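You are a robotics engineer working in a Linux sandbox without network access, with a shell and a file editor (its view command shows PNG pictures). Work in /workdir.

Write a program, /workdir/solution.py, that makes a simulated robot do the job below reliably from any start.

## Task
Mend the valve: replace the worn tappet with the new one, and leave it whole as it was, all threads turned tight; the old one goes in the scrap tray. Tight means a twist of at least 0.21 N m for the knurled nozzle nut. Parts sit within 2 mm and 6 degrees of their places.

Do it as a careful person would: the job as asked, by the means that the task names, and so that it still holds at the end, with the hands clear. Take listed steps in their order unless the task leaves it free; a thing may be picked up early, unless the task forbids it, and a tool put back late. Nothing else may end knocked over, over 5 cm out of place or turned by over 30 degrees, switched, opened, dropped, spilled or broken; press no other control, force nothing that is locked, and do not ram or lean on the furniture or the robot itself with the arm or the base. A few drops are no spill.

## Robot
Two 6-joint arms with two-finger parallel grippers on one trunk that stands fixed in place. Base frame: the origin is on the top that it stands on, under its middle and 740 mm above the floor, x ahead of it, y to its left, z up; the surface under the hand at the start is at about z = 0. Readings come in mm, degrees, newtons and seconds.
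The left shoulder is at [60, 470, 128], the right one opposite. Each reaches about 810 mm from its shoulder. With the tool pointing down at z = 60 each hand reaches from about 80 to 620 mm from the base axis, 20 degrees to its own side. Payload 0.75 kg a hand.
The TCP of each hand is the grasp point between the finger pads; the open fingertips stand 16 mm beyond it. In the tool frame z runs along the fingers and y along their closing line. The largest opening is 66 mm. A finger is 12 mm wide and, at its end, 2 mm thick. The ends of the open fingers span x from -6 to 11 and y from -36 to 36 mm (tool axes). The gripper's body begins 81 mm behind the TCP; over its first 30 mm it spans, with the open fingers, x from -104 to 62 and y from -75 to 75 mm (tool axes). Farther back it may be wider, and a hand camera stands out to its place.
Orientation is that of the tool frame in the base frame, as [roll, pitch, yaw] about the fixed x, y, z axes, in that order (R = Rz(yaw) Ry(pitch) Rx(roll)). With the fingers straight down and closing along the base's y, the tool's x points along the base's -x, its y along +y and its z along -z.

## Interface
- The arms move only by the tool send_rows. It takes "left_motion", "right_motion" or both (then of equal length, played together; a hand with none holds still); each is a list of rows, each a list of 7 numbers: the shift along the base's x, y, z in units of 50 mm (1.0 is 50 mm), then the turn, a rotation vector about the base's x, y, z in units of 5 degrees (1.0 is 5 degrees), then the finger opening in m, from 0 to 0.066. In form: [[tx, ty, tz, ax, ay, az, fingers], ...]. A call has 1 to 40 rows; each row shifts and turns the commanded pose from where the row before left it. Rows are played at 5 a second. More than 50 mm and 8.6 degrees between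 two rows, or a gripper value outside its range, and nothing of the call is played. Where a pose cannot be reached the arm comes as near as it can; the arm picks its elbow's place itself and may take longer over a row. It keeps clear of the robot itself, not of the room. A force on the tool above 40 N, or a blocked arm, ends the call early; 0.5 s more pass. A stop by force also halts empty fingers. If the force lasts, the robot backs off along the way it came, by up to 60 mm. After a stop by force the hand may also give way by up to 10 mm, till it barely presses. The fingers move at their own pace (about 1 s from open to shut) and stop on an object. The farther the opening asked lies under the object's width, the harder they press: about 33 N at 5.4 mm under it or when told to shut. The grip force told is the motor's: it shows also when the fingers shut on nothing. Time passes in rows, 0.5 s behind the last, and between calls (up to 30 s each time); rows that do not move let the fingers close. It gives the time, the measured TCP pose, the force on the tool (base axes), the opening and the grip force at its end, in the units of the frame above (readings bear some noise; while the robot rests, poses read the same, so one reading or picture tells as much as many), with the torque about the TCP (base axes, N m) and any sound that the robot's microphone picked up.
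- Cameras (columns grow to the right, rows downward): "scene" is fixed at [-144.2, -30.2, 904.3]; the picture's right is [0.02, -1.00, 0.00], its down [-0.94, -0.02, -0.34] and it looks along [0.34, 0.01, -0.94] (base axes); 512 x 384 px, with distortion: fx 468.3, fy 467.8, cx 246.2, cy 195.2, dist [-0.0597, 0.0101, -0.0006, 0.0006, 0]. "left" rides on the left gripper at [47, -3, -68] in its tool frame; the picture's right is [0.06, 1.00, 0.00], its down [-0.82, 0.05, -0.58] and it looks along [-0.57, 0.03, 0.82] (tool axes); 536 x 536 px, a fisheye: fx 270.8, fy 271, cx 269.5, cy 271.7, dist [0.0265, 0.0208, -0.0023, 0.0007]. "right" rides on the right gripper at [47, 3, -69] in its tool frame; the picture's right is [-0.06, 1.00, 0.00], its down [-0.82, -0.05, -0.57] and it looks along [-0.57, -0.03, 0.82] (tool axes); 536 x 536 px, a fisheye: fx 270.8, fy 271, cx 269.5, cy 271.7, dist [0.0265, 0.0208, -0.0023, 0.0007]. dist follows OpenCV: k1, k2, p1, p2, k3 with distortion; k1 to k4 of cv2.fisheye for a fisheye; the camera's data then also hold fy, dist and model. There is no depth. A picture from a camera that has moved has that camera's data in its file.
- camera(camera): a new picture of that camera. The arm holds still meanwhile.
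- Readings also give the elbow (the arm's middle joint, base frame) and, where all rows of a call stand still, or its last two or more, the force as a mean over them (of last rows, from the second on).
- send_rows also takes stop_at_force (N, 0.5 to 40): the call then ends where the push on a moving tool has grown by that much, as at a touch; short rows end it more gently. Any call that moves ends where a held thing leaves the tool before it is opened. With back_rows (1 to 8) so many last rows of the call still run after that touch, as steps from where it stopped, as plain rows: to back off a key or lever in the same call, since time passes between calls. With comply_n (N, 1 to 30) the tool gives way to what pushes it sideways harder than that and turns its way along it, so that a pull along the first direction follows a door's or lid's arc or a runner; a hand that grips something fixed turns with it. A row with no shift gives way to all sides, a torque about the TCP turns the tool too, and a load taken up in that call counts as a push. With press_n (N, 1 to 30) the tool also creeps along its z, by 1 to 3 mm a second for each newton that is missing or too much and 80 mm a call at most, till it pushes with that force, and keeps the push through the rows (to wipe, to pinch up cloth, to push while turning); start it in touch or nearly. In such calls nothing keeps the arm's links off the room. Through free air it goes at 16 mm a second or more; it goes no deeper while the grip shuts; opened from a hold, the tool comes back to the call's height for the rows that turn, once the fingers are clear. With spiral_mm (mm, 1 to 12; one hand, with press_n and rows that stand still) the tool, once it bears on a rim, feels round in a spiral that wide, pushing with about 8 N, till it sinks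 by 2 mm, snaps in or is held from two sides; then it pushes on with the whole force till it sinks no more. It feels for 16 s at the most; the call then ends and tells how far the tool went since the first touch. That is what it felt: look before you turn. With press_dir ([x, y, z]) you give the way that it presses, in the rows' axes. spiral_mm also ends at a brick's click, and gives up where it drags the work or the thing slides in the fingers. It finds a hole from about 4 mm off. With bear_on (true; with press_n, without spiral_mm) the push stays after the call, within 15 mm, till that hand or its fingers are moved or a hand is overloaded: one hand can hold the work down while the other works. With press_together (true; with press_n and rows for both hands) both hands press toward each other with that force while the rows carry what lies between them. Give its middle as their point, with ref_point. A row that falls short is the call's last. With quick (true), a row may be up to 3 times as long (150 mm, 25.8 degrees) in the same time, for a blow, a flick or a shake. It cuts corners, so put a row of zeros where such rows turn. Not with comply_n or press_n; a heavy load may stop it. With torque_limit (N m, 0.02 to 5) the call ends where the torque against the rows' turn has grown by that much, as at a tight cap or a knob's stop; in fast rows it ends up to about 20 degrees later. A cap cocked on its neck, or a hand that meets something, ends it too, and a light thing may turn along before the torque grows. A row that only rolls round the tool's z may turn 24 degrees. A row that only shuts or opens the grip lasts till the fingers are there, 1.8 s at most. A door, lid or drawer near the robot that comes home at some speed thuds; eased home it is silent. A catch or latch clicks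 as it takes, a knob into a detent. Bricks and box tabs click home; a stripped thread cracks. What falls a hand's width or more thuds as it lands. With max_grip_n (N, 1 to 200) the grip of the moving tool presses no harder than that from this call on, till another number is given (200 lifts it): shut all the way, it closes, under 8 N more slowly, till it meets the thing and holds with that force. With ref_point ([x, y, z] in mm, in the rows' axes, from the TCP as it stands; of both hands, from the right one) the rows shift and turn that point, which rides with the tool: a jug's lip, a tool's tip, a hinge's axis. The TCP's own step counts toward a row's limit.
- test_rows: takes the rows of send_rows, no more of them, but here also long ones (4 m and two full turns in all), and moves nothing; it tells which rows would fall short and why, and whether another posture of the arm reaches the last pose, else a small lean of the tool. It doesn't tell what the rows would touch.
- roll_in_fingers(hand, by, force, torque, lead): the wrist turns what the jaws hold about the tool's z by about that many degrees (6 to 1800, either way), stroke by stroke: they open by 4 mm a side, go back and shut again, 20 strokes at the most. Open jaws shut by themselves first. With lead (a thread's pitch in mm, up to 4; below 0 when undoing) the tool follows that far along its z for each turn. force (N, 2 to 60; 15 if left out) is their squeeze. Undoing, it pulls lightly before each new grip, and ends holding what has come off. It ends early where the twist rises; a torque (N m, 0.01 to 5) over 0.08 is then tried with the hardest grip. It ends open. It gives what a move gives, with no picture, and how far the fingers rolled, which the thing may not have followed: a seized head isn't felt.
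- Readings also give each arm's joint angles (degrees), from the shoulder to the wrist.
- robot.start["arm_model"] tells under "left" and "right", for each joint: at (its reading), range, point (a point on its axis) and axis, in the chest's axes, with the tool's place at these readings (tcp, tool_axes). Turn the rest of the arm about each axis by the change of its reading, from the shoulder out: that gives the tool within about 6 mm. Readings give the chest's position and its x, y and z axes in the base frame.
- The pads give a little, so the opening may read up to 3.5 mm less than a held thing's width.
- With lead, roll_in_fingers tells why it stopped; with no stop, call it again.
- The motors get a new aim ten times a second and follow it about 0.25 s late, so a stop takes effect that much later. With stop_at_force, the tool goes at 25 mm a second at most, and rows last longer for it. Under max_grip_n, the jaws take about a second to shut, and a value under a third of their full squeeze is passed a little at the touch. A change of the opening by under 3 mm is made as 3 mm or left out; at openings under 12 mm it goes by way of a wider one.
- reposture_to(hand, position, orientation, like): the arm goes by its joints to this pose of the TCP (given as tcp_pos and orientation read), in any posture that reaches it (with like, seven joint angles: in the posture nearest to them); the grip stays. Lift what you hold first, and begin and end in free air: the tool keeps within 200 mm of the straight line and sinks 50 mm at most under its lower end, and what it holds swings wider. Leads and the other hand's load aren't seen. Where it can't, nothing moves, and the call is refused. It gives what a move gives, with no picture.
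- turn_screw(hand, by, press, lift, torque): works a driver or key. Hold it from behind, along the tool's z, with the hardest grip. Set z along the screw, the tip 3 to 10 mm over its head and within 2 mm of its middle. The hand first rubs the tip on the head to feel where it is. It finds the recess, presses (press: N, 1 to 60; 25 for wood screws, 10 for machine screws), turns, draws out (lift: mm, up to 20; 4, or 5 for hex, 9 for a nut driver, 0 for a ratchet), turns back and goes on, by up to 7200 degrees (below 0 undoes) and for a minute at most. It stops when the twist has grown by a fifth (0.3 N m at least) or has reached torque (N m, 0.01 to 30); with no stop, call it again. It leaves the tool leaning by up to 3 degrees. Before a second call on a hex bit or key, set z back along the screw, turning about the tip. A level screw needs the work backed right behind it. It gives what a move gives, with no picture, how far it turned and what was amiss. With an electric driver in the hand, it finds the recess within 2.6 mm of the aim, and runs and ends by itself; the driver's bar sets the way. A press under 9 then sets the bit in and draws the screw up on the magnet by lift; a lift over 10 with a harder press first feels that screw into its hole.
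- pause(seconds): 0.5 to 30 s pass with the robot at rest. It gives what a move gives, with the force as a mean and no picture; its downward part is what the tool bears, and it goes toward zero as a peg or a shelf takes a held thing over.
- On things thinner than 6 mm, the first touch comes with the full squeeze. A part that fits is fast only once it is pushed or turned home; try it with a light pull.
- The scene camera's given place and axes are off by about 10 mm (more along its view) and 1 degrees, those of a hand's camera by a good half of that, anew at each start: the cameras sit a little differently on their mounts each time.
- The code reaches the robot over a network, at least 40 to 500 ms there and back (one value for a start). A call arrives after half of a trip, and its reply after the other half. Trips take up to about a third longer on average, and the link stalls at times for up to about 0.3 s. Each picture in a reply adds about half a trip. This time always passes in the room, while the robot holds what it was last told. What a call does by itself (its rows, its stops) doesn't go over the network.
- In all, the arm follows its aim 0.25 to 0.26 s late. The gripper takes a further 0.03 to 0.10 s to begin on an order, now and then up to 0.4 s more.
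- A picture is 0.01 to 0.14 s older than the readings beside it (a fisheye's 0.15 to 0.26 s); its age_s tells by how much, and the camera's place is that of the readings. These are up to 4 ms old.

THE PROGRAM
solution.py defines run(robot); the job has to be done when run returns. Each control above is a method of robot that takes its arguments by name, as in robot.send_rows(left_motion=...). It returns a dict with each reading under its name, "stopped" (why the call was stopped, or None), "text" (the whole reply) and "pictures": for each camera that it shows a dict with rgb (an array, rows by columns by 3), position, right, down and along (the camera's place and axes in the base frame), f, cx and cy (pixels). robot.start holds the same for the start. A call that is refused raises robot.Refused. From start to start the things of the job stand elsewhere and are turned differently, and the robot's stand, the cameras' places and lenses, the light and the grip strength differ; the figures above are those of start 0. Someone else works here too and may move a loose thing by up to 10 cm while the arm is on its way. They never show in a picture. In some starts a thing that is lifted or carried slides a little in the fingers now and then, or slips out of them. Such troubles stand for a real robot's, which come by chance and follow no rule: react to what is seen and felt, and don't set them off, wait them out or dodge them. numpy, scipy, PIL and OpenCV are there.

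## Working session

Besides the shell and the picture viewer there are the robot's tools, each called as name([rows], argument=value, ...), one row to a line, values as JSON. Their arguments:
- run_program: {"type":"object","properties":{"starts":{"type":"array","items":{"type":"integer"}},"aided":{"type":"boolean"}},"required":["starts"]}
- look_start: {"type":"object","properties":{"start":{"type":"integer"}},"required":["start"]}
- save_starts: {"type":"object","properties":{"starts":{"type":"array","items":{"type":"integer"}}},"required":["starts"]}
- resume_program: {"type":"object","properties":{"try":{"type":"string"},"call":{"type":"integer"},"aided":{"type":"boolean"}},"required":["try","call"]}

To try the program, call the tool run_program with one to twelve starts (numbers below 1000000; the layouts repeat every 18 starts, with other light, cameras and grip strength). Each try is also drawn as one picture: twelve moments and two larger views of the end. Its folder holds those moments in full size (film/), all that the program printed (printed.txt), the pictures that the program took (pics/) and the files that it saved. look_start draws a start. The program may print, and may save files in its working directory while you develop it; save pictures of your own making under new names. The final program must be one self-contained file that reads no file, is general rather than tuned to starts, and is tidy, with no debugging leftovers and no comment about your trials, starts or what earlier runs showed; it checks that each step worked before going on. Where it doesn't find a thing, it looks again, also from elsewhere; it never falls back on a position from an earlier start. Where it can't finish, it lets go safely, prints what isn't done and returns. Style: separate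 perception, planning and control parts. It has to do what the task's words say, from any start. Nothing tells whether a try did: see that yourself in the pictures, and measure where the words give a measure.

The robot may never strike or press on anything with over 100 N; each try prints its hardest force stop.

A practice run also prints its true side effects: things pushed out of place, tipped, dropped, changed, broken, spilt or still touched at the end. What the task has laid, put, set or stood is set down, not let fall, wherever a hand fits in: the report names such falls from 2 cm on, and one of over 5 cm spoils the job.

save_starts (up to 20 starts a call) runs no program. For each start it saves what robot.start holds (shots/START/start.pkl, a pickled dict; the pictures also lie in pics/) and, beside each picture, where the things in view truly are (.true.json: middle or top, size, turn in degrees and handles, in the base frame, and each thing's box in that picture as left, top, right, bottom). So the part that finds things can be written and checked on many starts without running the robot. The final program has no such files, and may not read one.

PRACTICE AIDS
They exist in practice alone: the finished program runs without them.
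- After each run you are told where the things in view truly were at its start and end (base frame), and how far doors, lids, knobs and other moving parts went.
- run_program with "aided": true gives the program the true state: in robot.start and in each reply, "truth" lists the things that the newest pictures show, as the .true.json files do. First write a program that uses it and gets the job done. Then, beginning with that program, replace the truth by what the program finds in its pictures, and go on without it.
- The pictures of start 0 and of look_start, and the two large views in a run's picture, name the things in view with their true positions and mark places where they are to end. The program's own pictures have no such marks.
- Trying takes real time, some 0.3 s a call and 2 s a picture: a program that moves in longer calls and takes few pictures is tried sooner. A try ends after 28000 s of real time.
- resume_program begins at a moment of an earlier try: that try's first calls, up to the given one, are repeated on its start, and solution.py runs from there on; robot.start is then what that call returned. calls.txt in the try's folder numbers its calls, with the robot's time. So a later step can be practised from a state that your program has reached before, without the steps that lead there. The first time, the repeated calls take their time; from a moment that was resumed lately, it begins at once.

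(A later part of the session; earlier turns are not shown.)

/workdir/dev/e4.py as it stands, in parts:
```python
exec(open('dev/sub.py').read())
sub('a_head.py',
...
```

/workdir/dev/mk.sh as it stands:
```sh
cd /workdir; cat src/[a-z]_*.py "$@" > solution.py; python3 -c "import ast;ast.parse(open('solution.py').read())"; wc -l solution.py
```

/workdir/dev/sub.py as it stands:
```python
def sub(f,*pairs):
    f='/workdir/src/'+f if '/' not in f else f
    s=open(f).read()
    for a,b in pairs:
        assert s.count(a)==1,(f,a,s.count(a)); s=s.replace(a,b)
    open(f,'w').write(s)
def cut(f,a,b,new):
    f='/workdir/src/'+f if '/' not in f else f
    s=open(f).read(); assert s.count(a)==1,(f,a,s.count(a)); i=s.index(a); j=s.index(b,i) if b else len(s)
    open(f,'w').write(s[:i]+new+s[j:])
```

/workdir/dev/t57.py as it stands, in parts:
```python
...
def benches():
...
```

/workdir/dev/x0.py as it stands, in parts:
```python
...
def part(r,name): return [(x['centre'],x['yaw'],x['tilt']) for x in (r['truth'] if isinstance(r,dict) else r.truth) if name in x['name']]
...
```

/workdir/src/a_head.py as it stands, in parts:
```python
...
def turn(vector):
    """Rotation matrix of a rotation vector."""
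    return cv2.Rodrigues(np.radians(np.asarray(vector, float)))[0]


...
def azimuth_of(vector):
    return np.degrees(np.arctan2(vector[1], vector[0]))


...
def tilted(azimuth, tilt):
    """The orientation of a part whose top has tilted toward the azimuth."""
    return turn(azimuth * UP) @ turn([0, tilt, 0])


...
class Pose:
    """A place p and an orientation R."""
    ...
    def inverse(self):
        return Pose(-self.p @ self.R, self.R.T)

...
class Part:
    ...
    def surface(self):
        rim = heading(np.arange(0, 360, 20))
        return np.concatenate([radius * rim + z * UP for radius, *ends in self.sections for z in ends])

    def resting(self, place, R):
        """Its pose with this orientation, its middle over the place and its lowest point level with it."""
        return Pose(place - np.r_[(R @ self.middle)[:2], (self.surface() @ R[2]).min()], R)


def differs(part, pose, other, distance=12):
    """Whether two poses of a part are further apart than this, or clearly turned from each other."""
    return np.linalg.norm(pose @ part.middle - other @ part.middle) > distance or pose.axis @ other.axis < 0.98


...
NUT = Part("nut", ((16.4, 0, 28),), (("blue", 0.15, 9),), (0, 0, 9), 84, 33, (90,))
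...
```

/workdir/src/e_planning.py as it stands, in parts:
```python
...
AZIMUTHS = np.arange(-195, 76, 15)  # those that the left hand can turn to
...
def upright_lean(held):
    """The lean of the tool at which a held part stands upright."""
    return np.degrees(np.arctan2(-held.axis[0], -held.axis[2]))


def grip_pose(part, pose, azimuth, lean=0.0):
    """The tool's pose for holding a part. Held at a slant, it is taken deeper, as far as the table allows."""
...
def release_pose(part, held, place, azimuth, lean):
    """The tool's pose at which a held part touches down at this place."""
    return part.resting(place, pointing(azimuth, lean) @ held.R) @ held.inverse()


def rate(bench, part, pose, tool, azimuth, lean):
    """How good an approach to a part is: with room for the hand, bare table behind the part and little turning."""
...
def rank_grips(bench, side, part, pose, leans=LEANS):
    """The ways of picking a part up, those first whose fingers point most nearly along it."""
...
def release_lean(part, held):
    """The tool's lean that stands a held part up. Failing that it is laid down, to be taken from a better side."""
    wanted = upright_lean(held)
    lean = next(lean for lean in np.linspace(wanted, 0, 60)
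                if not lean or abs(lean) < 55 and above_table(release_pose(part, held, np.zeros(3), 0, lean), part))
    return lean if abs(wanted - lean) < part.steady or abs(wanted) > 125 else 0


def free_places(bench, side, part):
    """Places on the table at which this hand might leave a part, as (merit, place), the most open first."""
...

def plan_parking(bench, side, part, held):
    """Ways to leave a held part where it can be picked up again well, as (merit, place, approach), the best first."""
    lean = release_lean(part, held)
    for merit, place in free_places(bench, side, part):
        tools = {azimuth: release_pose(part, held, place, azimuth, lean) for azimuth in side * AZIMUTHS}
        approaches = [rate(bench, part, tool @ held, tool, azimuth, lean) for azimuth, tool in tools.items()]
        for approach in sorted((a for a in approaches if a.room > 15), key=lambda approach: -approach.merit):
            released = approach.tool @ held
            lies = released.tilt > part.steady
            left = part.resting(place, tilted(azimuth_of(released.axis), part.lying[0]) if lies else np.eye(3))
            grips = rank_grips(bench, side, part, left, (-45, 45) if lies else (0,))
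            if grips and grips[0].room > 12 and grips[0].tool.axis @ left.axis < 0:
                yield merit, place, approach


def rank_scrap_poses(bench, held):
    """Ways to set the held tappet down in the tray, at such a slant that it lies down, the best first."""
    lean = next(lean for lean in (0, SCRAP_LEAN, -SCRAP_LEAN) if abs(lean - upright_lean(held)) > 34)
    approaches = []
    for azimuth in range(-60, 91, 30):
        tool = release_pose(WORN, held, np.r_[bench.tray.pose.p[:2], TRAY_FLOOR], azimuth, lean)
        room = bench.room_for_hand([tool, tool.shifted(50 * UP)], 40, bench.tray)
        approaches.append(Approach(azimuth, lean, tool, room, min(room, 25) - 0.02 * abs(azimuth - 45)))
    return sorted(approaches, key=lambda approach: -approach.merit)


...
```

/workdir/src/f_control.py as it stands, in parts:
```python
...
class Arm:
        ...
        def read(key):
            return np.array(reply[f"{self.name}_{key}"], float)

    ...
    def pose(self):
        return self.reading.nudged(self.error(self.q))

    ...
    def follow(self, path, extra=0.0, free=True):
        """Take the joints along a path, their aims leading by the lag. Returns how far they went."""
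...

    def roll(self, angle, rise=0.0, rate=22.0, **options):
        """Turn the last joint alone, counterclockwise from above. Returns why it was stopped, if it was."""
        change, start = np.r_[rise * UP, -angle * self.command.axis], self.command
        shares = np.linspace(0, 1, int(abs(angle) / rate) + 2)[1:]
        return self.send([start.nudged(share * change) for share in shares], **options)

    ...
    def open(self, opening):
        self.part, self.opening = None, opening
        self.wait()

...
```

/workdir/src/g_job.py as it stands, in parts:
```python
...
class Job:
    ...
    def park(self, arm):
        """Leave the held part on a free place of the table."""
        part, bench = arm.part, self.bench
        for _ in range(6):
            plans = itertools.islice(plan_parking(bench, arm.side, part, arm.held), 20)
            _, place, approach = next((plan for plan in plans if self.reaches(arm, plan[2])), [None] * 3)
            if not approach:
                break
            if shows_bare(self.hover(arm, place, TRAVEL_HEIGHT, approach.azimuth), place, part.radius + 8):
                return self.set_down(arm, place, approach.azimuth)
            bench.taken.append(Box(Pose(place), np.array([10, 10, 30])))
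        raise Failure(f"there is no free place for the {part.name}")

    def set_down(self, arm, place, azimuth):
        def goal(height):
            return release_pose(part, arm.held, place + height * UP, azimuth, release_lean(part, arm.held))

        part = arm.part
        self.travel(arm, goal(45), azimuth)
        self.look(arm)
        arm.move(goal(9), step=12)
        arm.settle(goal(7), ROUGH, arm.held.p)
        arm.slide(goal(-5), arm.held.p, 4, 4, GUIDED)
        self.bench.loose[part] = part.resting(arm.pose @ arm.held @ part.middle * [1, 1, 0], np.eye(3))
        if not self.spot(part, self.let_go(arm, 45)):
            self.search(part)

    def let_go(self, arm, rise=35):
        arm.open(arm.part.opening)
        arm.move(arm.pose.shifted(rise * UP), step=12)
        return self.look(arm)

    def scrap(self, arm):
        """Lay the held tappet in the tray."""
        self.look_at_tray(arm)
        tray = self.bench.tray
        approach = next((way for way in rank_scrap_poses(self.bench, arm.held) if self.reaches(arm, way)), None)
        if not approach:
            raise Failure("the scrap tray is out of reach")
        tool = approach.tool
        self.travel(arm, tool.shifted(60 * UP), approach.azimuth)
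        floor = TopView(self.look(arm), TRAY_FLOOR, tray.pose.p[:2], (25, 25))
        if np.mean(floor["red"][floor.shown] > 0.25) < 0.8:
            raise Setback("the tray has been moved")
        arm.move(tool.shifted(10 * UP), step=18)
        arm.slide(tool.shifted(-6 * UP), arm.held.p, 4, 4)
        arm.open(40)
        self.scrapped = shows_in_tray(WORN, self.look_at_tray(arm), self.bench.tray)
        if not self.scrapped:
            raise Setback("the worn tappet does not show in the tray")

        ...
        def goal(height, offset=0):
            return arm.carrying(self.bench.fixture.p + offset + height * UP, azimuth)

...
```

```bash
cd /workdir && cat dev/t57.py; cat runs/042_start91/pics/3{49,55}_left.json; cat src/d_arm*
```

```text
exec(open('/workdir/dev/lib.py').read())
import re,os
from multiprocessing import Pool
from collections import Counter
def benches():
    B={}
    for r in sorted(os.listdir('runs')):
        if r[:3]<'030' or not os.path.exists(f'runs/{r}/looks.pkl'): continue
        k=int(r.split('start')[1])%18
        if k in B: continue
        L=pickle.load(open(f'runs/{r}/looks.pkl','rb')); t=[d for d in L if d['V'] is not None][0]['truth']; t2=L[-1]['truth']; V=L[-1]['V']
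        if 'leaflet' not in t2: continue
        lf=t2['leaflet']; yaw=lf['yaw']+90; c=np.array(lf['centre'])
        foot=Pose(c*[1,1,0]-(133*np.tan(np.radians(25))+2)*heading(yaw),turn(yaw*UP)@turn([0,25,0]))
        B[k]=(Bench(Pose(V),Box(Pose(V+[-10,-250,11],turn(90*UP)),np.array([60,45,11])),Box(Pose(V+[-10,200,17],turn(90*UP)),np.array([46,24.5,17])),Box(foot@Pose((20,0,150)),np.array(LEAFLET_HALF))),np.array(t['new tappet']['centre'])*[1,1,0])
    return B
def work(a):
    k,(b,new)=a; rng=np.random.default_rng(k); out=[]
    b.loose={NEW:Pose(new)}
    places={NEW:new}
    places[NUT]=next(plan_parking(b,1,NUT,grip_pose(NUT,Pose(),0).inverse()))[1]; b.loose[NUT]=Pose(places[NUT])
    places[CAP]=max((next(plan_parking(b,s,CAP,grip_pose(CAP,Pose(),0).inverse()))[:2] for s in (1,-1)),key=lambda p:p[0])[1]; b.loose[CAP]=Pose(places[CAP])
    for part,p0 in places.items():
        n=0
        while n<14:
            p=p0+rng.uniform(50,100)*heading(rng.uniform(0,360))
            if b.room(p+np.outer([8,25,40],UP),part)<part.radius+6: continue
            n+=1; G=rank_grips(b,1 if p[1]>-20 else -1,part,Pose(p)) or rank_grips(b,-1 if p[1]>-20 else 1,part,Pose(p))
            out.append((part.name,'none' if not G else 'lean' if G[0].lean else 'ok',k,p.round()[:2].tolist()))
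    return out,{p.name[:3]:v[:2].round().astype(int).tolist() for p,v in places.items()}
if __name__=='__main__':
    B=benches()
    with Pool(2) as P: R=P.map(work,list(B.items()))
    for k,(o,pl) in sorted(zip(B,R)): print(k,pl,[(x[0][:3],x[3]) for x in o if x[1]=='none'])
    print(Counter(x[:2] for o,_ in R for x in o))
{"position": [-86.9, 163.2, 150.7], "right": [-0.065, 0.9978, -0.0164], "down": [0.1598, 0.0266, 0.9868], "along": [0.985, 0.0615, -0.1612], "f": 270.8, "cx": 269.5, "cy": 271.7, "fy": 271.0, "dist": [0.0265, 0.0208, -0.0023, 0.0007], "model": "fisheye", "age_s": 0.192}{"position": [-87.3, 164.5, 54.8], "right": [-0.0527, 0.9984, -0.0225], "down": [0.1406, 0.0297, 0.9896], "along": [0.9886, 0.0491, -0.1419], "f": 270.8, "cx": 269.5, "cy": 271.7, "fy": 271.0, "dist": [0.0265, 0.0208, -0.0023, 0.0007], "model": "fisheye", "age_s": 0.215}

# ------------------------------------------------------------------ where the hands truly are

JOINTS = [0, 1, 3, 4, 5, 6]


class Kinematics:
    """One arm's joints, as its readings have them."""

    def __init__(self, start, side):
        model, chest = start["arm_model"][side], np.array(start["chest position"])
        self.home = np.array(model["at"])[JOINTS]
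        self.range = np.array(model["range"])[JOINTS]
        self.points = np.array(model["point"])[JOINTS] + chest
        self.axes = unit(np.array(model["axis"])[JOINTS])
        self.tool = Pose(model["tcp"] + chest, Rotation.from_matrix(np.transpose(model["tool_axes"])).as_matrix())

    def forward(self, q):
        """The tool's pose, and its change for a degree of each joint."""
        link, axes, points = Pose(), [], []
        for axis, point, angle in zip(self.axes, self.points, q - self.home):
            axes.append(link.R @ axis)
            points.append(link @ point)
            R = turn(axis * angle)
            link = link @ Pose(point - R @ point, R)
        tool = link @ self.tool
        return tool, np.vstack([np.radians(np.cross(axes, tool.p - np.array(points))).T, np.transpose(axes)])

    def inverse(self, goal, q):
        """The joint angles for a pose, near q."""
        for _ in range(40):
            tool, slope = self.forward(q)
            step = np.linalg.solve(slope, goal.change_from(tool))
            q = q + step / max(1, np.abs(step).max() / 20)
            if np.abs(step).max() < 1e-3:
                break
        return q


class PoseError:
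    """How the tool's true pose differs from its reading: a Gaussian process over what the camera has seen."""

    def __init__(self, kinematics):
        self.kinematics, self.sightings, self.weights = kinematics, [], None

    def describe(self, q):
        """The tool's pose as a vector, and how joint offsets, sag, footing and the tool's mount would move it."""
        tool, slope = self.kinematics.forward(q)
        offsets = slope * [1.0, 0.4, 0.4, 2.3, 1.5, 2.1]
        sag = slope[:, 1:3] * np.degrees(slope[2, 1:3]) / 1200
        footing = np.block([[3 * np.eye(3), 0.5 * np.radians(np.cross(np.eye(3), tool.p)).T],
                            [np.zeros((3, 3)), 0.5 * np.eye(3)]])
        mount = np.kron(np.diag([0.5, 0.15]), tool.R)
        return np.r_[tool.p, 15 * tool.R.ravel()], np.hstack([offsets, sag, footing, mount])

    @staticmethod
    def kernel(a, b):
        nearness = np.exp(-0.5 * np.sum((a[0] - b[0]) ** 2) / 60 ** 2)
        return a[1] @ b[1].T + nearness * np.diag([0.9] * 3 + [0.1] * 3) ** 2

    def add(self, q, error, covariance):
        self.sightings.append((self.describe(q), error, covariance))
        states, errors, covariances = zip(*self.sightings)
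        matrix = np.block([[self.kernel(a, b) for b in states] for a in states]) + block_diag(*covariances)
        self.weights = np.linalg.solve(matrix, np.concatenate(errors))

    def __call__(self, q):
        if not self.sightings:
            return np.zeros(6)
        state = self.describe(q)
        return np.hstack([self.kernel(state, other) for other, _, _ in self.sightings]) @ self.weights


def place_fixture(sightings):
    """The fixture's pose that best squares the hands' readings with (error model, joints, tool seen from it)."""
    def pose(x):
        return Pose((x[0], x[1], 0), turn(x[2] * UP))

    def misfit(x):
        rows = []
        for error, q, seen in sightings:
            state = error.describe(q)
            miss = (pose(x) @ seen).change_from(error.kinematics.forward(q)[0])
            rows.append(np.linalg.solve(np.linalg.cholesky(error.kernel(state, state)), miss))
        return np.concatenate(rows)

    error, q, seen = sightings[0]
    guess = error.kinematics.forward(q)[0] @ seen.inverse()
    return pose(least_squares(misfit, [*guess.p[:2], azimuth_of(guess.R[:, 0])]).x)
```

```bash
cd /workdir && cat > dev/t70.py <<'E'
exec(open('/workdir/dev/t57.py').read().split("def work")[0])
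B=benches(); print(sorted(B))
for k in sorted(B):
    b,new=B[k]; b.loose={}
    up=NUT.resting(np.array([0,160,0.]),turn([180,0,0]))
    G=rank_grips(b,1,NUT,up); out=[]
    for lean in (45,-45):
        held=grip_pose(NUT,up,0,lean).inverse()@up
        pl=next(plan_parking(b,1,NUT,held),None)
        out.append((lean,round(upright_lean(held)),round(release_lean(NUT,held)),pl and (pl[1][:2].tolist(),pl[2].azimuth)))
    print(k,[(g.azimuth,g.lean) for g in G[:2]],out)
E
python3 dev/t70.py
```

```text
[0, 1, 2, 3, 4, 5, 6, 7, 8, 9, 10, 11, 12, 13, 14, 15, 16, 17]
0 [(np.int64(0), 45), (np.int64(-15), 45)] [(45, -135, -46, ([20, 180], np.int64(-195))), (-45, 135, 48, ([20, 180], np.int64(-15)))]
1 [(np.int64(0), 45), (np.int64(-15), 45)] [(45, -135, -46, None), (-45, 135, 48, None)]
2 [(np.int64(0), 45), (np.int64(-15), 45)] [(45, -135, -46, ([20, 180], np.int64(-195))), (-45, 135, 48, ([20, 180], np.int64(-15)))]
3 [(np.int64(0), 45), (np.int64(-15), 45)] [(45, -135, -46, ([20, 180], np.int64(-195))), (-45, 135, 48, ([20, 180], np.int64(-15)))]
4 [(np.int64(0), 45), (np.int64(-15), 45)] [(45, -135, -46, ([20, 180], np.int64(-195))), (-45, 135, 48, ([20, 180], np.int64(-15)))]
5 [(np.int64(0), 45), (np.int64(-15), 45)] [(45, -135, -46, ([20, 180], np.int64(-195))), (-45, 135, 48, ([20, 180], np.int64(-15)))]
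6 [(np.int64(0), 45), (np.int64(-15), 45)] [(45, -135, -46, None), (-45, 135, 48, None)]
7 [(np.int64(0), 45), (np.int64(-15), 45)] [(45, -135, -46, ([20, 180], np.int64(-195))), (-45, 135, 48, ([20, 180], np.int64(-15)))]
8 [(np.int64(0), 45), (np.int64(-15), 45)] [(45, -135, -46, ([20, 180], np.int64(-195))), (-45, 135, 48, ([20, 180], np.int64(-15)))]
9 [(np.int64(0), 45), (np.int64(-15), 45)] [(45, -135, -46, ([20, 180], np.int64(-195))), (-45, 135, 48, ([20, 180], np.int64(-15)))]
10 [(np.int64(0), 45), (np.int64(-15), 45)] [(45, -135, -46, ([20, 180], np.int64(-195))), (-45, 135, 48, ([20, 180], np.int64(-15)))]
11 [(np.int64(0), 45), (np.int64(-15), 45)] [(45, -135, -46, ([20, 180], np.int64(-195))), (-45, 135, 48, ([20, 180], np.int64(-15)))]
12 [(np.int64(0), 45), (np.int64(-15), 45)] [(45, -135, -46, ([20, 180], np.int64(-195))), (-45, 135, 48, ([20, 180], np.int64(-15)))]
13 [(np.int64(0), 45), (np.int64(-15), 45)] [(45, -135, -46, ([20, 180], np.int64(-195))), (-45, 135, 48, ([20, 180], np.int64(-15)))]
14 [(np.int64(0), 45), (np.int64(-15), 45)] [(45, -135, -46, ([20, 180], np.int64(-195))), (-45, 135, 48, ([20, 180], np.int64(-15)))]
15 [(np.int64(0), 45), (np.int64(-15), 45)] [(45, -135, -46, ([20, 180], np.int64(-195))), (-45, 135, 48, ([20, 180], np.int64(-15)))]
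16 [(np.int64(0), 45), (np.int64(-15), 45)] [(45, -135, -46, ([20, 180], np.int64(-195))), (-45, 135, 48, ([20, 180], np.int64(-15)))]
17 [(np.int64(0), 45), (np.int64(-15), 45)] [(45, -135, -46, ([20, 180], np.int64(-195))), (-45, 135, 48, ([20, 180], np.int64(-15)))]
```

```bash
cd /workdir && cat runs/042_start98/printed.txt; grep -v -E "^[0-9]+ [0-9.]+ s [a-z_]+$" runs/042_start98/calls.txt | head; wc -l runs/042_start98/calls.txt; for r in runs/04[12]_*; do echo $r $(grep -v -E "^[0-9]+ [0-9.]+ s [a-z_]+$" $r/calls.txt | cut -c1-150 | tr '\n' ';'); done
```

```text
The nut is tight: the wrist read 0.44 N m.
The valve is mended.
344 runs/042_start98/calls.txt
runs/041_start77
runs/041_start78
runs/041_start79
runs/041_start80
runs/041_start81
runs/041_start82
runs/041_start83
runs/041_start84
runs/041_start85
runs/041_start86
runs/041_start87
runs/041_start88
runs/042_start100
runs/042_start89
runs/042_start90
runs/042_start91
runs/042_start92
runs/042_start93
runs/042_start94
runs/042_start95
runs/042_start96
runs/042_start97
runs/042_start98
runs/042_start99
```

```bash
cd /workdir && for r in runs/04[12]_*; do echo $r $(wc -l < $r/calls.txt) $(grep reposture $r/calls.txt | cut -d' ' -f1 | tr '\n' ' '); done; awk '{printf "%s:%.1f%s ", $1, $2-p, ($4=="send_rows"?"":substr($4,1,3)); p=$2}' runs/042_start98/calls.txt
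```

```text
runs/041_start77 353 2 4 324
runs/041_start78 347 2 4 322
runs/041_start79 346 2 4 329
runs/041_start80 346 2 4 320
runs/041_start81 363 2 4 329
runs/041_start82 339 2 4 321
runs/041_start83 340 2 4 315
runs/041_start84 321 2 4 303
runs/041_start85 312 2 4 287
runs/041_start86 336 2 4 304
runs/041_start87 345 2 4 312
runs/041_start88 333 2 4 312
runs/042_start100 333 2 4 302
runs/042_start89 368 2 4 173 342
runs/042_start90 324 2 4 293
runs/042_start91 313 2 4 245
runs/042_start92 344 2 4 317
runs/042_start93 327 2 4 305
runs/042_start94 331 2 4 309
runs/042_start95 341 2 4 314
runs/042_start96 458 2 4 433
runs/042_start97 350 2 4 318
runs/042_start98 344 2 4 134 316
runs/042_start99 349 2 4 315
1:2.7 2:1.2rep 3:3.3 4:1.2rep 5:2.5 6:1.6 7:0.4cam 8:1.9 9:0.4cam 10:3.7 11:2.5 12:1.7 13:0.4cam 14:1.9 15:0.4cam 16:3.7 17:6.7 18:0.3cam 19:5.3 20:0.4cam 21:1.5 22:3.8 23:0.4cam 24:2.3 25:1.2 26:1.1 27:1.1 28:1.8 29:3.7 30:1.3 31:2.5 32:1.2 33:1.2 34:1.5 35:3.7 36:1.3 37:2.6 38:1.1 39:1.5 40:3.7 41:1.3 42:2.5 43:1.2 44:1.5 45:3.7 46:1.3 47:2.5 48:1.3 49:1.5 50:3.7 51:1.3 52:2.5 53:1.1 54:1.2 55:1.5 56:3.7 57:1.3 58:2.6 59:1.1 60:1.1 61:1.7 62:3.7 63:1.4 64:2.5 65:1.1 66:1.5 67:3.8 68:1.3 69:2.5 70:1.1 71:1.2 72:1.1 73:1.1 74:1.6 75:3.7 76:1.2 77:1.1 78:1.1 79:1.1 80:1.1 81:1.2 82:1.1 83:1.1 84:1.1 85:1.2 86:1.1 87:0.4cam 88:1.0tes 89:4.8 90:0.4cam 91:3.6 92:0.4cam 93:2.3 94:1.2 95:1.1 96:1.1 97:1.2 98:1.3 99:2.1 100:0.4cam 101:6.0 102:0.3cam 103:1.6 104:1.7 105:0.4cam 106:2.2 107:1.1 108:1.8 109:1.1 110:1.1 111:1.2 112:1.2 113:1.1 114:1.2 115:1.1 116:0.4cam 117:1.0tes 118:6.4 119:0.4cam 120:3.6 121:0.4cam 122:2.5 123:1.2 124:1.3 125:1.2 126:1.1 127:1.1 128:1.1 129:1.2 130:1.3 131:2.1 132:0.5cam 133:2.6 134:1.1rep 135:3.7 136:7.0 137:0.4cam 138:1.8 139:1.9 140:0.4cam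 141:2.1 142:1.6 143:1.1 144:1.2 145:1.1 146:1.1 147:1.1 148:1.1 149:1.1 150:1.2 151:1.1 152:1.1 153:0.4cam 154:6.7 155:0.4cam 156:0.8tes 157:4.6 158:0.4cam 159:2.3 160:1.0 161:1.2 162:1.2 163:1.1 164:1.2 165:1.1 166:1.1 167:1.3 168:1.6 169:4.9 170:0.5cam 171:4.7 172:0.6tes 173:1.3 174:4.5 175:0.4cam 176:2.8 177:0.4cam 178:2.2 179:1.5 180:1.9 181:0.4cam 182:4.6 183:0.4cam 184:1.4 185:1.1 186:1.1 187:0.5cam 188:1.3 189:1.2 190:1.1 191:1.1 192:1.1 193:1.1 194:1.2 195:1.1 196:1.1 197:1.1 198:1.3 199:2.0 200:0.4cam 201:1.3tes 202:1.3 203:6.6 204:0.4cam 205:3.0 206:0.5cam 207:2.1 208:1.8 209:1.9 210:0.4cam 211:7.7 212:0.4cam 213:1.6 214:1.1 215:1.2 216:0.4cam 217:1.4 218:1.2 219:1.1 220:1.1 221:1.1 222:1.2 223:1.1 224:1.2 225:1.1 226:1.2 227:1.3 228:1.9 229:0.4cam 230:1.4tes 231:1.3 232:5.0 233:0.4cam 234:2.8 235:0.4cam 236:2.1 237:1.7 238:2.0 239:0.4cam 240:5.8 241:0.4cam 242:1.4 243:1.1 244:1.1 245:1.2 246:1.1 247:1.1 248:1.2 249:1.1 250:1.3 251:1.1 252:0.5cam 253:1.3 254:1.2 255:1.1 256:1.1 257:1.1 258:1.1 259:1.2 260:1.1 261:1.1 262:1.2 263:1.1 264:1.1 265:1.1 266:5.1 267:1.5 268:2.6 269:1.1 270:1.1 271:1.1 272:1.6 273:5.1 274:1.7 275:2.5 276:1.2 277:1.1 278:1.7 279:5.1 280:1.4 281:2.5 282:1.1 283:1.1 284:1.6 285:5.2 286:1.3 287:2.5 288:1.3 289:2.0 290:5.1 291:1.3 292:2.6 293:1.1 294:1.1 295:1.5 296:5.2 297:1.3 298:2.5 299:1.1 300:1.2 301:1.5 302:5.1 303:1.3 304:2.6 305:1.5 306:5.1 307:1.4 308:2.5 309:1.2 310:1.2 311:1.1 312:1.5 313:4.5 314:1.5 315:2.2 316:1.1rep 317:3.9 318:0.4cam 319:1.4 320:2.1 321:0.5cam 322:2.3 323:1.1 324:1.2 325:1.1 326:1.5 327:1.1 328:1.4 329:1.1 330:1.3 331:1.1 332:1.3 333:1.1 334:1.4 335:1.1 336:1.3 337:1.1 338:1.3 339:1.2 340:1.3 341:1.7 342:1.9 343:0.4cam 344:6.6 
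```

```bash
cd /workdir && cat > solution.py <<'E'
def run(robot):
    print(robot.start.get("stopped"), robot.start["text"][:900])
    robot.camera(camera="left")
E
python3 -c "
import cv2,numpy as np,glob
T=[]
for f in sorted(glob.glob('runs/042_start98/pics/*_left.png'))[1:13]:
    im=cv2.imread(f); im=cv2.resize(im[::-1,::-1].copy(),(400,400)); cv2.putText(im,f.split('/')[-1],(4,18),0,.6,(0,255,255),2); T.append(im)
cv2.imwrite('view/a.png',np.vstack([np.hstack(T[i:i+4]) for i in range(0,12,4)]))
"
```

```text
(no output)
```

resume_program(try="042_start98", call=108)

```text
start 98: the program ran to its end; ended at 197 s after 1 calls; force stops 0; side effects: valve nozzle is still touched; picture: runs/043_start98/film.png
truly, at the start (base frame, mm): new tappet middle [161.0, 164.0, 24.0], turned 111.0 degrees; brass nozzle cap middle [145.0, 40.0, 109.0], turned -90.0 degrees; knurled nozzle nut middle [145.0, 40.0, 98.0], turned -90.0 degrees; scrap tray top [135.0, -210.0, 4.0], turned -90.0 degrees; leaflet middle [332.0, 75.0, 133.0], turned -97.0 degrees; tappet block middle [135.0, 240.0, 17.0], turned -90.0 degrees; scrap tray middle [135.0, -210.0, 11.0], turned -90.0 degrees; seal kit carton middle [395.0, 500.0, 43.0], turned -94.0 degrees
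truly, at the end (base frame, mm): new tappet middle [161.0, 164.0, 24.0], turned 111.0 degrees; brass nozzle cap middle [145.0, 40.0, 109.0], turned -89.0 degrees; knurled nozzle nut middle [18.0, 136.0, 14.0], turned -133.0 degrees; scrap tray top [135.0, -210.0, 4.0], turned -90.0 degrees; leaflet middle [332.0, 75.0, 133.0], turned -97.0 degrees; tappet block middle [135.0, 240.0, 17.0], turned -90.0 degrees; scrap tray middle [135.0, -210.0, 11.0], turned -90.0 degrees
None t: 196.7
left_tcp_pos: [148.5, 45.3, 115.2]
left_orientation: [179.7, -2.4, -175.4]
left_ft_force: [1.2, -2.6, 0.0]
left_mean force: [0.81, -3.22, -0.33]
left_wrist_torque: [-0.19, 0.0, 0.05]
left_finger_gap: 20.2
left_finger_force: 33.0
left_joint angles: [77.2, 17.6, 0.0, 88.1, 2.4, 75.0, 81.1]
left_elbow: [92.9, 325.9, 396.0]
right_tcp_pos: [200.2, -302.0, 260.9]
right_orientation: [179.6, 0.3, -179.9]
right_ft_force: [0.2, -0.8, 0.5]
right_mean force: [0.31, 0.13, -0.07]
right_wrist_torque: [-0.01, 0.02, 0.04]
right_finger_gap: 66.0
right_finger_force: 0.1
right_joint angles: [50.1, -26.5, 0.0, 109.3, 0.1, 96.8, 49.9]
right_elbow: [8.0, -532.0, 422.9]
left joints allow a turn about the tool's z of: [250.0, -90.0]
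chest position: [-0.0, 0.1, 128.1]
chest axes: [[1.0, 0.0, 0.0], [0.0, 1.0, 0.0], [0.0, 0.0, 1.0]]
```

View /workdir/view/a.png

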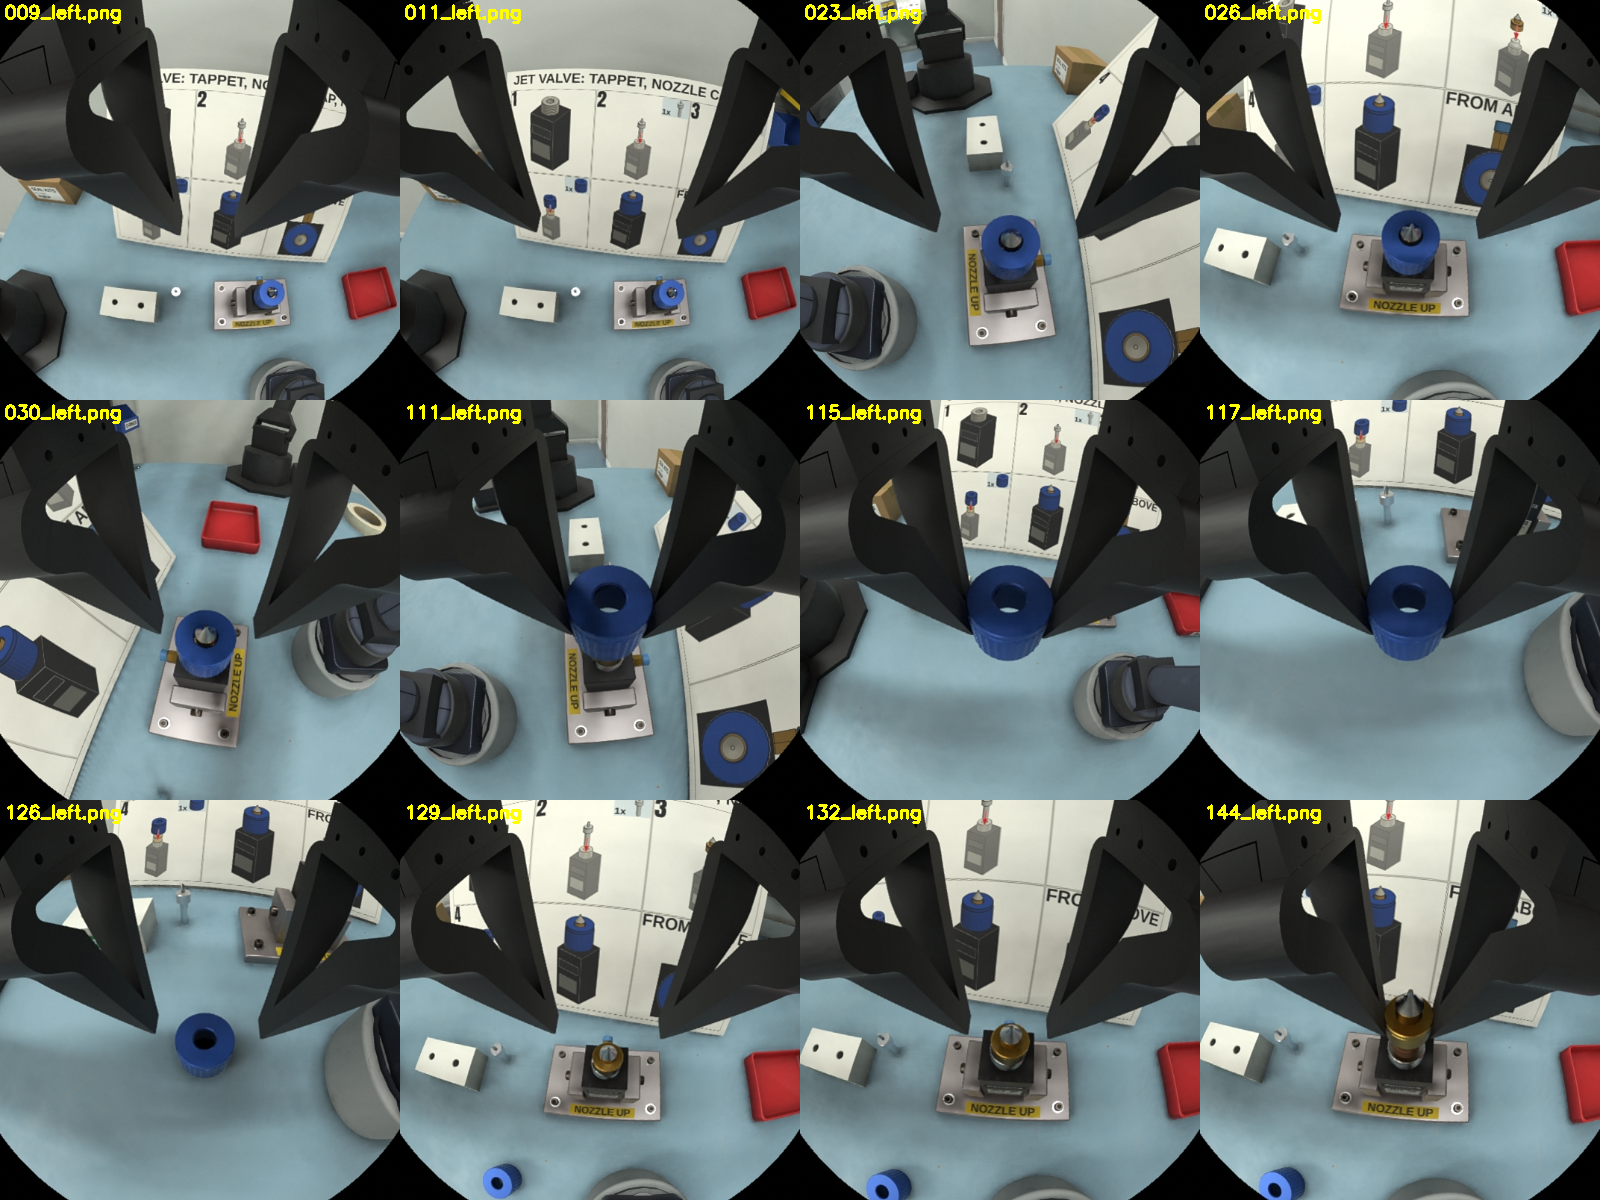

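resume_program(try="042_start98", call=130)

```text
start 98: the program ran to its end; ended at 230 s after 1 calls; force stops 1, the hardest at 48 N; side effects: none; picture: runs/044_start98/film.png
truly, at the start (base frame, mm): new tappet middle [161.0, 164.0, 24.0], turned 111.0 degrees; brass nozzle cap middle [145.0, 40.0, 109.0], turned -90.0 degrees; knurled nozzle nut middle [145.0, 40.0, 98.0], turned -90.0 degrees; scrap tray top [135.0, -210.0, 4.0], turned -90.0 degrees; leaflet middle [332.0, 75.0, 133.0], turned -97.0 degrees; tappet block middle [135.0, 240.0, 17.0], turned -90.0 degrees; scrap tray middle [135.0, -210.0, 11.0], turned -90.0 degrees; seal kit carton middle [395.0, 500.0, 43.0], turned -94.0 degrees
truly, at the end (base frame, mm): new tappet middle [161.0, 164.0, 24.0], turned 111.0 degrees; brass nozzle cap middle [15.0, 256.0, 15.0], turned -89.0 degrees; knurled nozzle nut middle [18.0, 136.0, 14.0], turned -133.0 degrees; worn tappet middle [145.0, 40.0, 90.0], turned -90.0 degrees; scrap tray top [135.0, -210.0, 4.0], turned -90.0 degrees; tappet block middle [135.0, 240.0, 17.0], turned -90.0 degrees; scrap tray middle [135.0, -210.0, 11.0], turned -90.0 degrees; leaflet middle [332.0, 75.0, 133.0], turned -97.0 degrees; seal kit carton middle [395.0, 500.0, 43.0], turned -94.0 degrees
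stopped in row 1 (left hand): the force on the tool passed its limit at 48 N (the readings are from after the stop); the commanded pose is now the measured one t: 228.9
left_tcp_pos: [19.2, 266.6, 18.4]
left_orientation: [177.2, -0.5, -176.2]
left_ft_force: [0.5, -4.6, -0.4]
left_mean force: [1.05, 14.69, 22.93]
left_wrist_torque: [0.05, 0.04, 0.06]
left_finger_gap: 33.4
left_finger_force: 0.0
left_joint angles: [100.2, -9.7, 0.0, 145.7, 1.6, 46.6, 102.9]
left_elbow: [58.9, 461.9, 434.0]
right_tcp_pos: [200.2, -302.0, 261.0]
right_orientation: [179.6, 0.3, -179.9]
right_ft_force: [0.2, -0.7, 0.6]
right_mean force: [0.62, 0.24, -0.16]
right_wrist_torque: [-0.01, 0.02, 0.04]
right_finger_gap: 66.0
right_finger_force: 0.1
right_joint angles: [50.1, -26.5, 0.0, 109.3, 0.1, 96.8, 49.9]
right_elbow: [8.0, -532.0, 422.9]
left joints allow a turn about the tool's z of: [270.0, -70.0]
chest position: [-0.0, 0.1, 128.1]
chest axes: [[1.0, 0.0, 0.0], [0.0, 1.0, 0.0], [0.0, 0.0, 1.0]]
stops so far: 1, the hardest at 48 N
stopped in row 1 (left hand): the f
```

```bash
cd /workdir && sed -n '106,136p' runs/042_start98/calls.txt | tr '\n' ';'; cat runs/043_start98/calls.txt | tail -5; ls runs/043_start98
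```

```text
106 193.8 s send_rows;107 194.9 s send_rows;108 196.7 s send_rows;109 197.8 s send_rows;110 198.9 s send_rows;111 200.1 s send_rows;112 201.3 s send_rows;113 202.4 s send_rows;114 203.6 s send_rows;115 204.7 s send_rows;116 205.1 s camera;117 206.1 s test_rows;118 212.5 s send_rows;119 212.9 s camera;120 216.5 s send_rows;121 216.9 s camera;122 219.4 s send_rows;123 220.6 s send_rows;124 221.9 s send_rows;125 223.1 s send_rows;126 224.2 s send_rows;127 225.3 s send_rows;128 226.4 s send_rows;129 227.6 s send_rows;130 228.9 s send_rows;131 231.0 s send_rows;132 231.5 s camera;133 234.1 s send_rows;134 235.2 s reposture_to;135 238.9 s send_rows;136 245.9 s send_rows;105 191.6 s camera
106 193.8 s send_rows
107 194.9 s send_rows
108 196.7 s send_rows
109 197.0 s camera
calls.txt
film
film.png
pics
printed.txt
solution.py
```

```bash
cd /workdir && cat > solution.py <<'E'
def run(robot):
    print(robot.start.get("stopped"), robot.start["text"][:420])
    robot.camera(camera="left")
E
```

```text
(no output)
```

resume_program(try="042_start98", call=129)

```text
start 98: the program ran to its end; ended at 228 s after 1 calls; force stops 0; side effects: valve nozzle is still touched; picture: runs/045_start98/film.png
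truly, at the start (base frame, mm): new tappet middle [161.0, 164.0, 24.0], turned 111.0 degrees; brass nozzle cap middle [145.0, 40.0, 109.0], turned -90.0 degrees; knurled nozzle nut middle [145.0, 40.0, 98.0], turned -90.0 degrees; scrap tray top [135.0, -210.0, 4.0], turned -90.0 degrees; leaflet middle [332.0, 75.0, 133.0], turned -97.0 degrees; tappet block middle [135.0, 240.0, 17.0], turned -90.0 degrees; scrap tray middle [135.0, -210.0, 11.0], turned -90.0 degrees; seal kit carton middle [395.0, 500.0, 43.0], turned -94.0 degrees
truly, at the end (base frame, mm): new tappet middle [161.0, 164.0, 24.0], turned 111.0 degrees; brass nozzle cap middle [15.0, 256.0, 15.0], turned -94.0 degrees; knurled nozzle nut middle [18.0, 136.0, 14.0], turned -133.0 degrees; worn tappet middle [145.0, 40.0, 90.0], turned -90.0 degrees; scrap tray top [135.0, -210.0, 4.0], turned -90.0 degrees; tappet block middle [135.0, 240.0, 17.0], turned -90.0 degrees; scrap tray middle [135.0, -210.0, 11.0], turned -90.0 degrees; leaflet middle [332.0, 75.0, 133.0], turned -97.0 degrees; seal kit carton middle [395.0, 500.0, 43.0], turned -94.0 degrees
None t: 227.6
left_tcp_pos: [19.1, 261.6, 18.5]
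left_orientation: [178.4, -0.7, -174.8]
left_ft_force: [1.2, 11.2, 19.9]
left_wrist_torque: [0.06, 0.09, 0.08]
left_finger_gap: 19.8
left_finger_force: 32.9
left_joint angles: [100.0, -9.6, 0.0, 145.6, 1.7, 45.4, 104.0]
left_elbow: [59.2, 462.2, 434.0]
right_tcp_pos: [200.0, -302.3, 261.1]
right_orientation: [179.6, 0.3, -179.9]
right_ft_force: [-0.2, 0.5, -0.6]
right_wrist_
```

resume_program(try="042_start98", call=127)

```text
start 98: the program ran to its end; ended at 226 s after 1 calls; force stops 0; side effects: valve nozzle is still touched; picture: runs/046_start98/film.png
truly, at the start (base frame, mm): new tappet middle [161.0, 164.0, 24.0], turned 111.0 degrees; brass nozzle cap middle [145.0, 40.0, 109.0], turned -90.0 degrees; knurled nozzle nut middle [145.0, 40.0, 98.0], turned -90.0 degrees; scrap tray top [135.0, -210.0, 4.0], turned -90.0 degrees; leaflet middle [332.0, 75.0, 133.0], turned -97.0 degrees; tappet block middle [135.0, 240.0, 17.0], turned -90.0 degrees; scrap tray middle [135.0, -210.0, 11.0], turned -90.0 degrees; seal kit carton middle [395.0, 500.0, 43.0], turned -94.0 degrees
truly, at the end (base frame, mm): new tappet middle [161.0, 164.0, 24.0], turned 111.0 degrees; brass nozzle cap middle [15.0, 256.0, 15.0], turned -89.0 degrees; knurled nozzle nut middle [18.0, 136.0, 14.0], turned -133.0 degrees; worn tappet middle [145.0, 40.0, 90.0], turned -90.0 degrees; scrap tray top [135.0, -210.0, 4.0], turned -90.0 degrees; tappet block middle [135.0, 240.0, 17.0], turned -90.0 degrees; scrap tray middle [135.0, -210.0, 11.0], turned -90.0 degrees; leaflet middle [332.0, 75.0, 133.0], turned -97.0 degrees; seal kit carton middle [395.0, 500.0, 43.0], turned -94.0 degrees
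None t: 225.3
left_tcp_pos: [19.1, 261.8, 19.1]
left_orientation: [178.5, -0.7, -175.1]
left_ft_force: [1.6, 9.4, 19.6]
left_wrist_torque: [0.21, 0.09, 0.02]
left_finger_gap: 20.2
left_finger_force: 32.6
left_joint angles: [100.1, -9.8, 0.0, 145.6, 1.6, 45.5, 103.8]
left_elbow: [59.2, 463.2, 434.0]
right_tcp_pos: [200.0, -302.3, 261.1]
right_orientation: [179.6, 0.3, -179.9]
right_ft_force: [-0.2, 0.5, -0.6]
right_wrist_t
```

```bash
cd /workdir && sh dev/mk.sh && for r in runs/03[0-9]_* runs/040_*; do [ -f $r/log.txt ] && grep -B1 -E "let_go" $r/log.txt | grep slide | sed -E 's/.*slide ([-0-9.]+) ([0-9]+) .* ([lr]) F(\[[^]]*\]).*\| ([a-z]+) .*low(\[[^]]*\]).*/\5 \3 left \1 n \2 F\4 low\6/' ; done | awk '{print}' | sort | awk 'NR%3==0' | head -80
```

```text
1864 solution.py
cap l left 3.0 n 4 F[-0.4, 3.7, 11.4] low[  1.7 138.9   8.2]
cap l left 4.6 n 4 F[1.0, 1.0, 13.2] low[  2.3 139.4   9.7]
cap l left 5.5 n 4 F[0.4, 3.5, 12.3] low[  2.4 138.8  10.7]
cap r left 1.9 n 3 F[-0.1, -5.8, 5.9] low[144.9  40.   93.4]
cap r left 2.2 n 4 F[0.0, 2.8, 8.7] low[145.3  39.7  93.7]
cap r left 2.4 n 3 F[-2.5, -7.7, 6.4] low[144.5  39.3  93.9]
cap r left 2.5 n 4 F[-0.4, -8.1, 5.0] low[145.7  40.   94. ]
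cap r left 2.9 n 3 F[-0.4, -4.6, 6.7] low[144.8  39.3  94.4]
cap r left 3.0 n 3 F[-0.7, -5.4, 5.2] low[145.2  39.6  94.5]
cap r left 3.1 n 4 F[1.2, -6.6, 11.5] low[  -0.9 -138.7    8.2]
cap r left 3.3 n 3 F[-1.7, -8.2, 3.4] low[144.8  40.3  94.8]
cap r left 3.4 n 4 F[0.7, 9.3, 4.1] low[95.2 40.9 94.9]
cap r left 3.5 n 5 F[-3.0, -7.4, 10.7] low[151.  -85.5  -1.5]
cap r left 3.7 n 4 F[-1.2, -7.9, 13.0] low[107.8 -75.7  -1.3]
cap r left 3.8 n 5 F[-1.7, -10.3, 3.8] low[145.5  40.4  95.3]
cap r left 3.9 n 4 F[-1.3, -6.3, 15.0] low[   2.3 -139.4    4.6]
cap r left 4.0 n 4 F[-1.5, -6.1, 13.4] low[149.8 -76.5  -1. ]
cap r left 4.1 n 4 F[-0.5, -6.7, 8.9] low[150.4 -76.1  -0.9]
cap r left 4.2 n 4 F[0.1, 0.2, 12.1] low[140.3 -85.7  -0.8]
cap r left 4.3 n 4 F[-1.4, -7.2, 10.8] low[142.1 -75.6  -0.7]
cap r left 4.3 n 5 F[-2.7, -9.2, 6.0] low[145.3  40.8  95.8]
cap r left 4.5 n 4 F[-1.6, -11.1, 12.1] low[143.4 -75.7  -0.5]
cap r left 4.6 n 4 F[0.0, -5.9, 14.3] low[   3.7 -147.6    5.2]
cap r left 4.7 n 5 F[-1.3, -7.5, 10.2] low[107.4 -81.4  -0.3]
cap r left 4.8 n 4 F[-1.1, -10.4, 11.1] low[143.1 -79.1  -0.2]
cap r left 4.9 n 5 F[-0.9, -5.8, 10.2] low[152.2 -88.1  -0.1]
cap r left 5.0 n 5 F[-1.4, -10.6, 5.9] low[144.9  40.3  96.5]
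cap r left 5.1 n 4 F[0.2, -2.8, 15.0] low[   5.3 -137.8    0.1]
cap r left 5.4 n 5 F[-1.8, -6.3, 10.1] low[139.8 -86.4   0.4]
cap r left 5.8 n 3 F[-1.3, -11.5, 13.7] low[ 94.1 -79.5   0.8]
new l left 0.9 n 5 F[-0.8, 1.9, 4.6] low[ 53.4 169.4  -0.3]
new l left 2.1 n 7 F[-0.4, 6.1, 7.8] low[145.   40.2  65.6]
new l left 2.4 n 6 F[0.0, 3.5, 8.9] low[145.3  39.   65.9]
new l left 2.5 n 7 F[-0.4, 3.8, 8.3] low[95.3 40.5 66. ]
new l left 2.6 n 6 F[1.3, -8.3, 4.8] low[145.   39.1  66.1]
new l left 2.7 n 8 F[-0.3, 6.2, 7.3] low[144.6  38.5  66.2]
new l left 2.8 n 6 F[-1.7, 10.1, 9.7] low[145.3  40.6  66.3]
new l left 2.9 n 8 F[0.6, 1.5, 11.4] low[145.3  39.9  66.4]
new l left 3.2 n 5 F[2.7, 3.8, 15.4] low[ 23.1 282.   16.5]
new l left 3.3 n 11 F[-1.5, 8.3, 10.6] low[144.6  41.1  66.8]
new l left 3.3 n 8 F[-1.3, 7.8, 7.7] low[145.5  39.4  66.8]
new l left 3.7 n 10 F[-0.2, 6.8, 9.8] low[144.6  41.2  67.2]
new l left 3.8 n 11 F[-0.5, 5.2, 15.7] low[144.3  42.3  67.3]
new l left 4.3 n 4 F[1.6, 4.8, 12.3] low[ -2.2 124.5  -0.7]
new l left 4.9 n 4 F[-1.4, 2.7, 7.6] low[ 17.9 121.5  -0.1]
new l left 5.3 n 4 F[0.1, 0.0, 17.5] low[ -4.2 240.6   0.3]
new l left 6.6 n 4 F[1.1, 6.3, 7.9] low[ 24.5 159.    1.6]
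new r left 2.2 n 6 F[-0.5, -11.2, 7.4] low[95.4 38.5 65.7]
new r left 2.5 n 9 F[-0.3, -6.8, 4.4] low[95.  40.8 66. ]
new r left 3.9 n 6 F[0.2, 5.3, 10.2] low[144.3  40.1  67.4]
new r left 5.1 n 4 F[-0.9, -5.8, 14.1] low[   1.3 -144.6    0.1]
nut l left 3.0 n 4 F[2.9, 9.3, 15.6] low[  5.3 141.3  -2. ]
nut l left 3.7 n 4 F[-0.1, 3.7, 7.8] low[ 11.7 136.6  -1.3]
nut l left 4.1 n 6 F[0.3, 8.5, 21.1] low[ 44.7 217.5  -0.9]
nut l left 4.2 n 5 F[-1.5, 9.7, 16.3] low[147.1 148.9  -0.8]
nut l left 4.3 n 4 F[1.8, 11.6, 15.4] low[ 18.5 138.4  -0.7]
nut l left 4.4 n 5 F[-0.5, 0.7, 13.5] low[52.7 89.  -0.6]
nut l left 4.5 n 5 F[3.2, 7.0, 20.4] low[  3.9 281.1  -0.4]
nut l left 4.7 n 4 F[0.7, 6.6, 12.3] low[  7.6 140.9  -0.2]
nut l left 4.8 n 4 F[1.3, 11.1, 19.3] low[  0.  154.2  -0.2]
nut l left 4.9 n 5 F[1.5, 7.6, 11.7] low[  8.4 139.4  -0.1]
nut l left 5.1 n 3 F[-0.9, 9.6, 13.9] low[ 48.1 107.6   0.1]
nut l left 5.1 n 5 F[0.7, 6.3, 10.6] low[ 48.5 105.8   0.1]
nut l left 5.2 n 4 F[0.2, 6.7, 14.0] low[ 18.1 144.7   0.2]
nut l left 5.3 n 4 F[0.3, 5.3, 13.1] low[  8.6 142.8   0.3]
nut l left 5.4 n 5 F[-0.6, 6.7, 13.0] low[180.9 152.4   0.4]
nut l left 5.7 n 5 F[-0.7, 2.7, 11.1] low[53.5 87.6  0.7]
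nut l left 6.0 n 4 F[-0.6, 8.0, 11.0] low[52.1 89.5  1. ]
nut l left 6.2 n 4 F[-0.2, 7.4, 8.3] low[52.8 92.8  1.2]
worn r left 5.0 n 5 F[-2.5, -7.0, 8.8] low[146.2 -59.7  -0. ]
```

```bash
cd /workdir && cat > /tmp/e1.py <<'E'
exec(open('dev/sub.py').read())
cut('src/e_planning.py','def plan_parking','def rank_scrap_poses','''def plan_parking(bench, side, part, held):
    """Ways to leave a held part, as (merit, place, approach); first those where it can be picked up again well."""
    lean = release_lean(part, held)
    makeshifts = []
    for merit, place in free_places(bench, side, part):
        tools = {azimuth: release_pose(part, held, place, azimuth, lean) for azimuth in side * AZIMUTHS}
        approaches = [rate(bench, part, tool @ held, tool, azimuth, lean) for azimuth, tool in tools.items()]
        for approach in sorted((a for a in approaches if a.room > 5), key=lambda approach: -approach.merit):
            left = part.settled(approach.tool @ held)
            grips = approach.room > 15 and rank_grips(bench, side, part, left, (-45, 45) if left.tilt else (0,))
            if grips and grips[0].room > 12 and grips[0].tool.axis @ left.axis < 0:
                yield merit, place, approach
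            else:
                makeshifts.append((merit, place, approach))
    yield from sorted(makeshifts, key=lambda plan: -plan[0] - 3 * plan[2].merit)


''')
sub('src/a_head.py',('''        return Pose(place - np.r_[(R @ self.middle)[:2], (self.surface() @ R[2]).min()], R)
''','''        return Pose(place - np.r_[(R @ self.middle)[:2], (self.surface() @ R[2]).min()], R)

    def settled(self, pose):
        """The pose that it takes on the table when it is let go in this one."""
        R = tilted(azimuth_of(pose.axis), self.lying[0]) if pose.tilt > self.steady else np.eye(3)
        return self.resting(pose @ self.middle * [1, 1, 0], R)
'''))
sub('src/g_job.py',('''            plans = itertools.islice(plan_parking(bench, arm.side, part, arm.held), 20)
''','''            plans = plan_parking(bench, arm.side, part, arm.held)
'''),('''        self.bench.loose[part] = part.resting(arm.pose @ arm.held @ part.middle * [1, 1, 0], np.eye(3))
''','''        self.bench.loose[part] = part.settled(Pose(arm.pose @ arm.held.p, goal(0).R @ arm.held.R))
'''),('''    def let_go(self, arm, rise=35):
        arm.open(arm.part.opening)
''','''    def let_go(self, arm, rise=35):
        arm.ease()
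        arm.open(arm.part.opening)
'''),('''        arm.open(40)
''','''        arm.ease()
        arm.open(40)
'''))
sub('src/f_control.py',('''    def roll(self, angle''','''    def ease(self):
        """Stop pressing on what the tool touches."""
        self.follow([self.q], free=False)

    def roll(self, angle'''))
E
python3 /tmp/e1.py && python3 dev/t70.py | sed -n '2,3p;8p'
```

```text
0 [(np.int64(0), 45), (np.int64(-15), 45)] [(45, -135, -46, ([20, 180], np.int64(-195))), (-45, 135, 48, ([20, 180], np.int64(-15)))]
1 [(np.int64(0), 45), (np.int64(-15), 45)] [(45, -135, -46, ([0, 160], np.int64(-165))), (-45, 135, 48, ([0, 160], np.int64(0)))]
6 [(np.int64(0), 45), (np.int64(-15), 45)] [(45, -135, -46, ([0, 160], np.int64(-165))), (-45, 135, 48, ([0, 160], np.int64(0)))]
```

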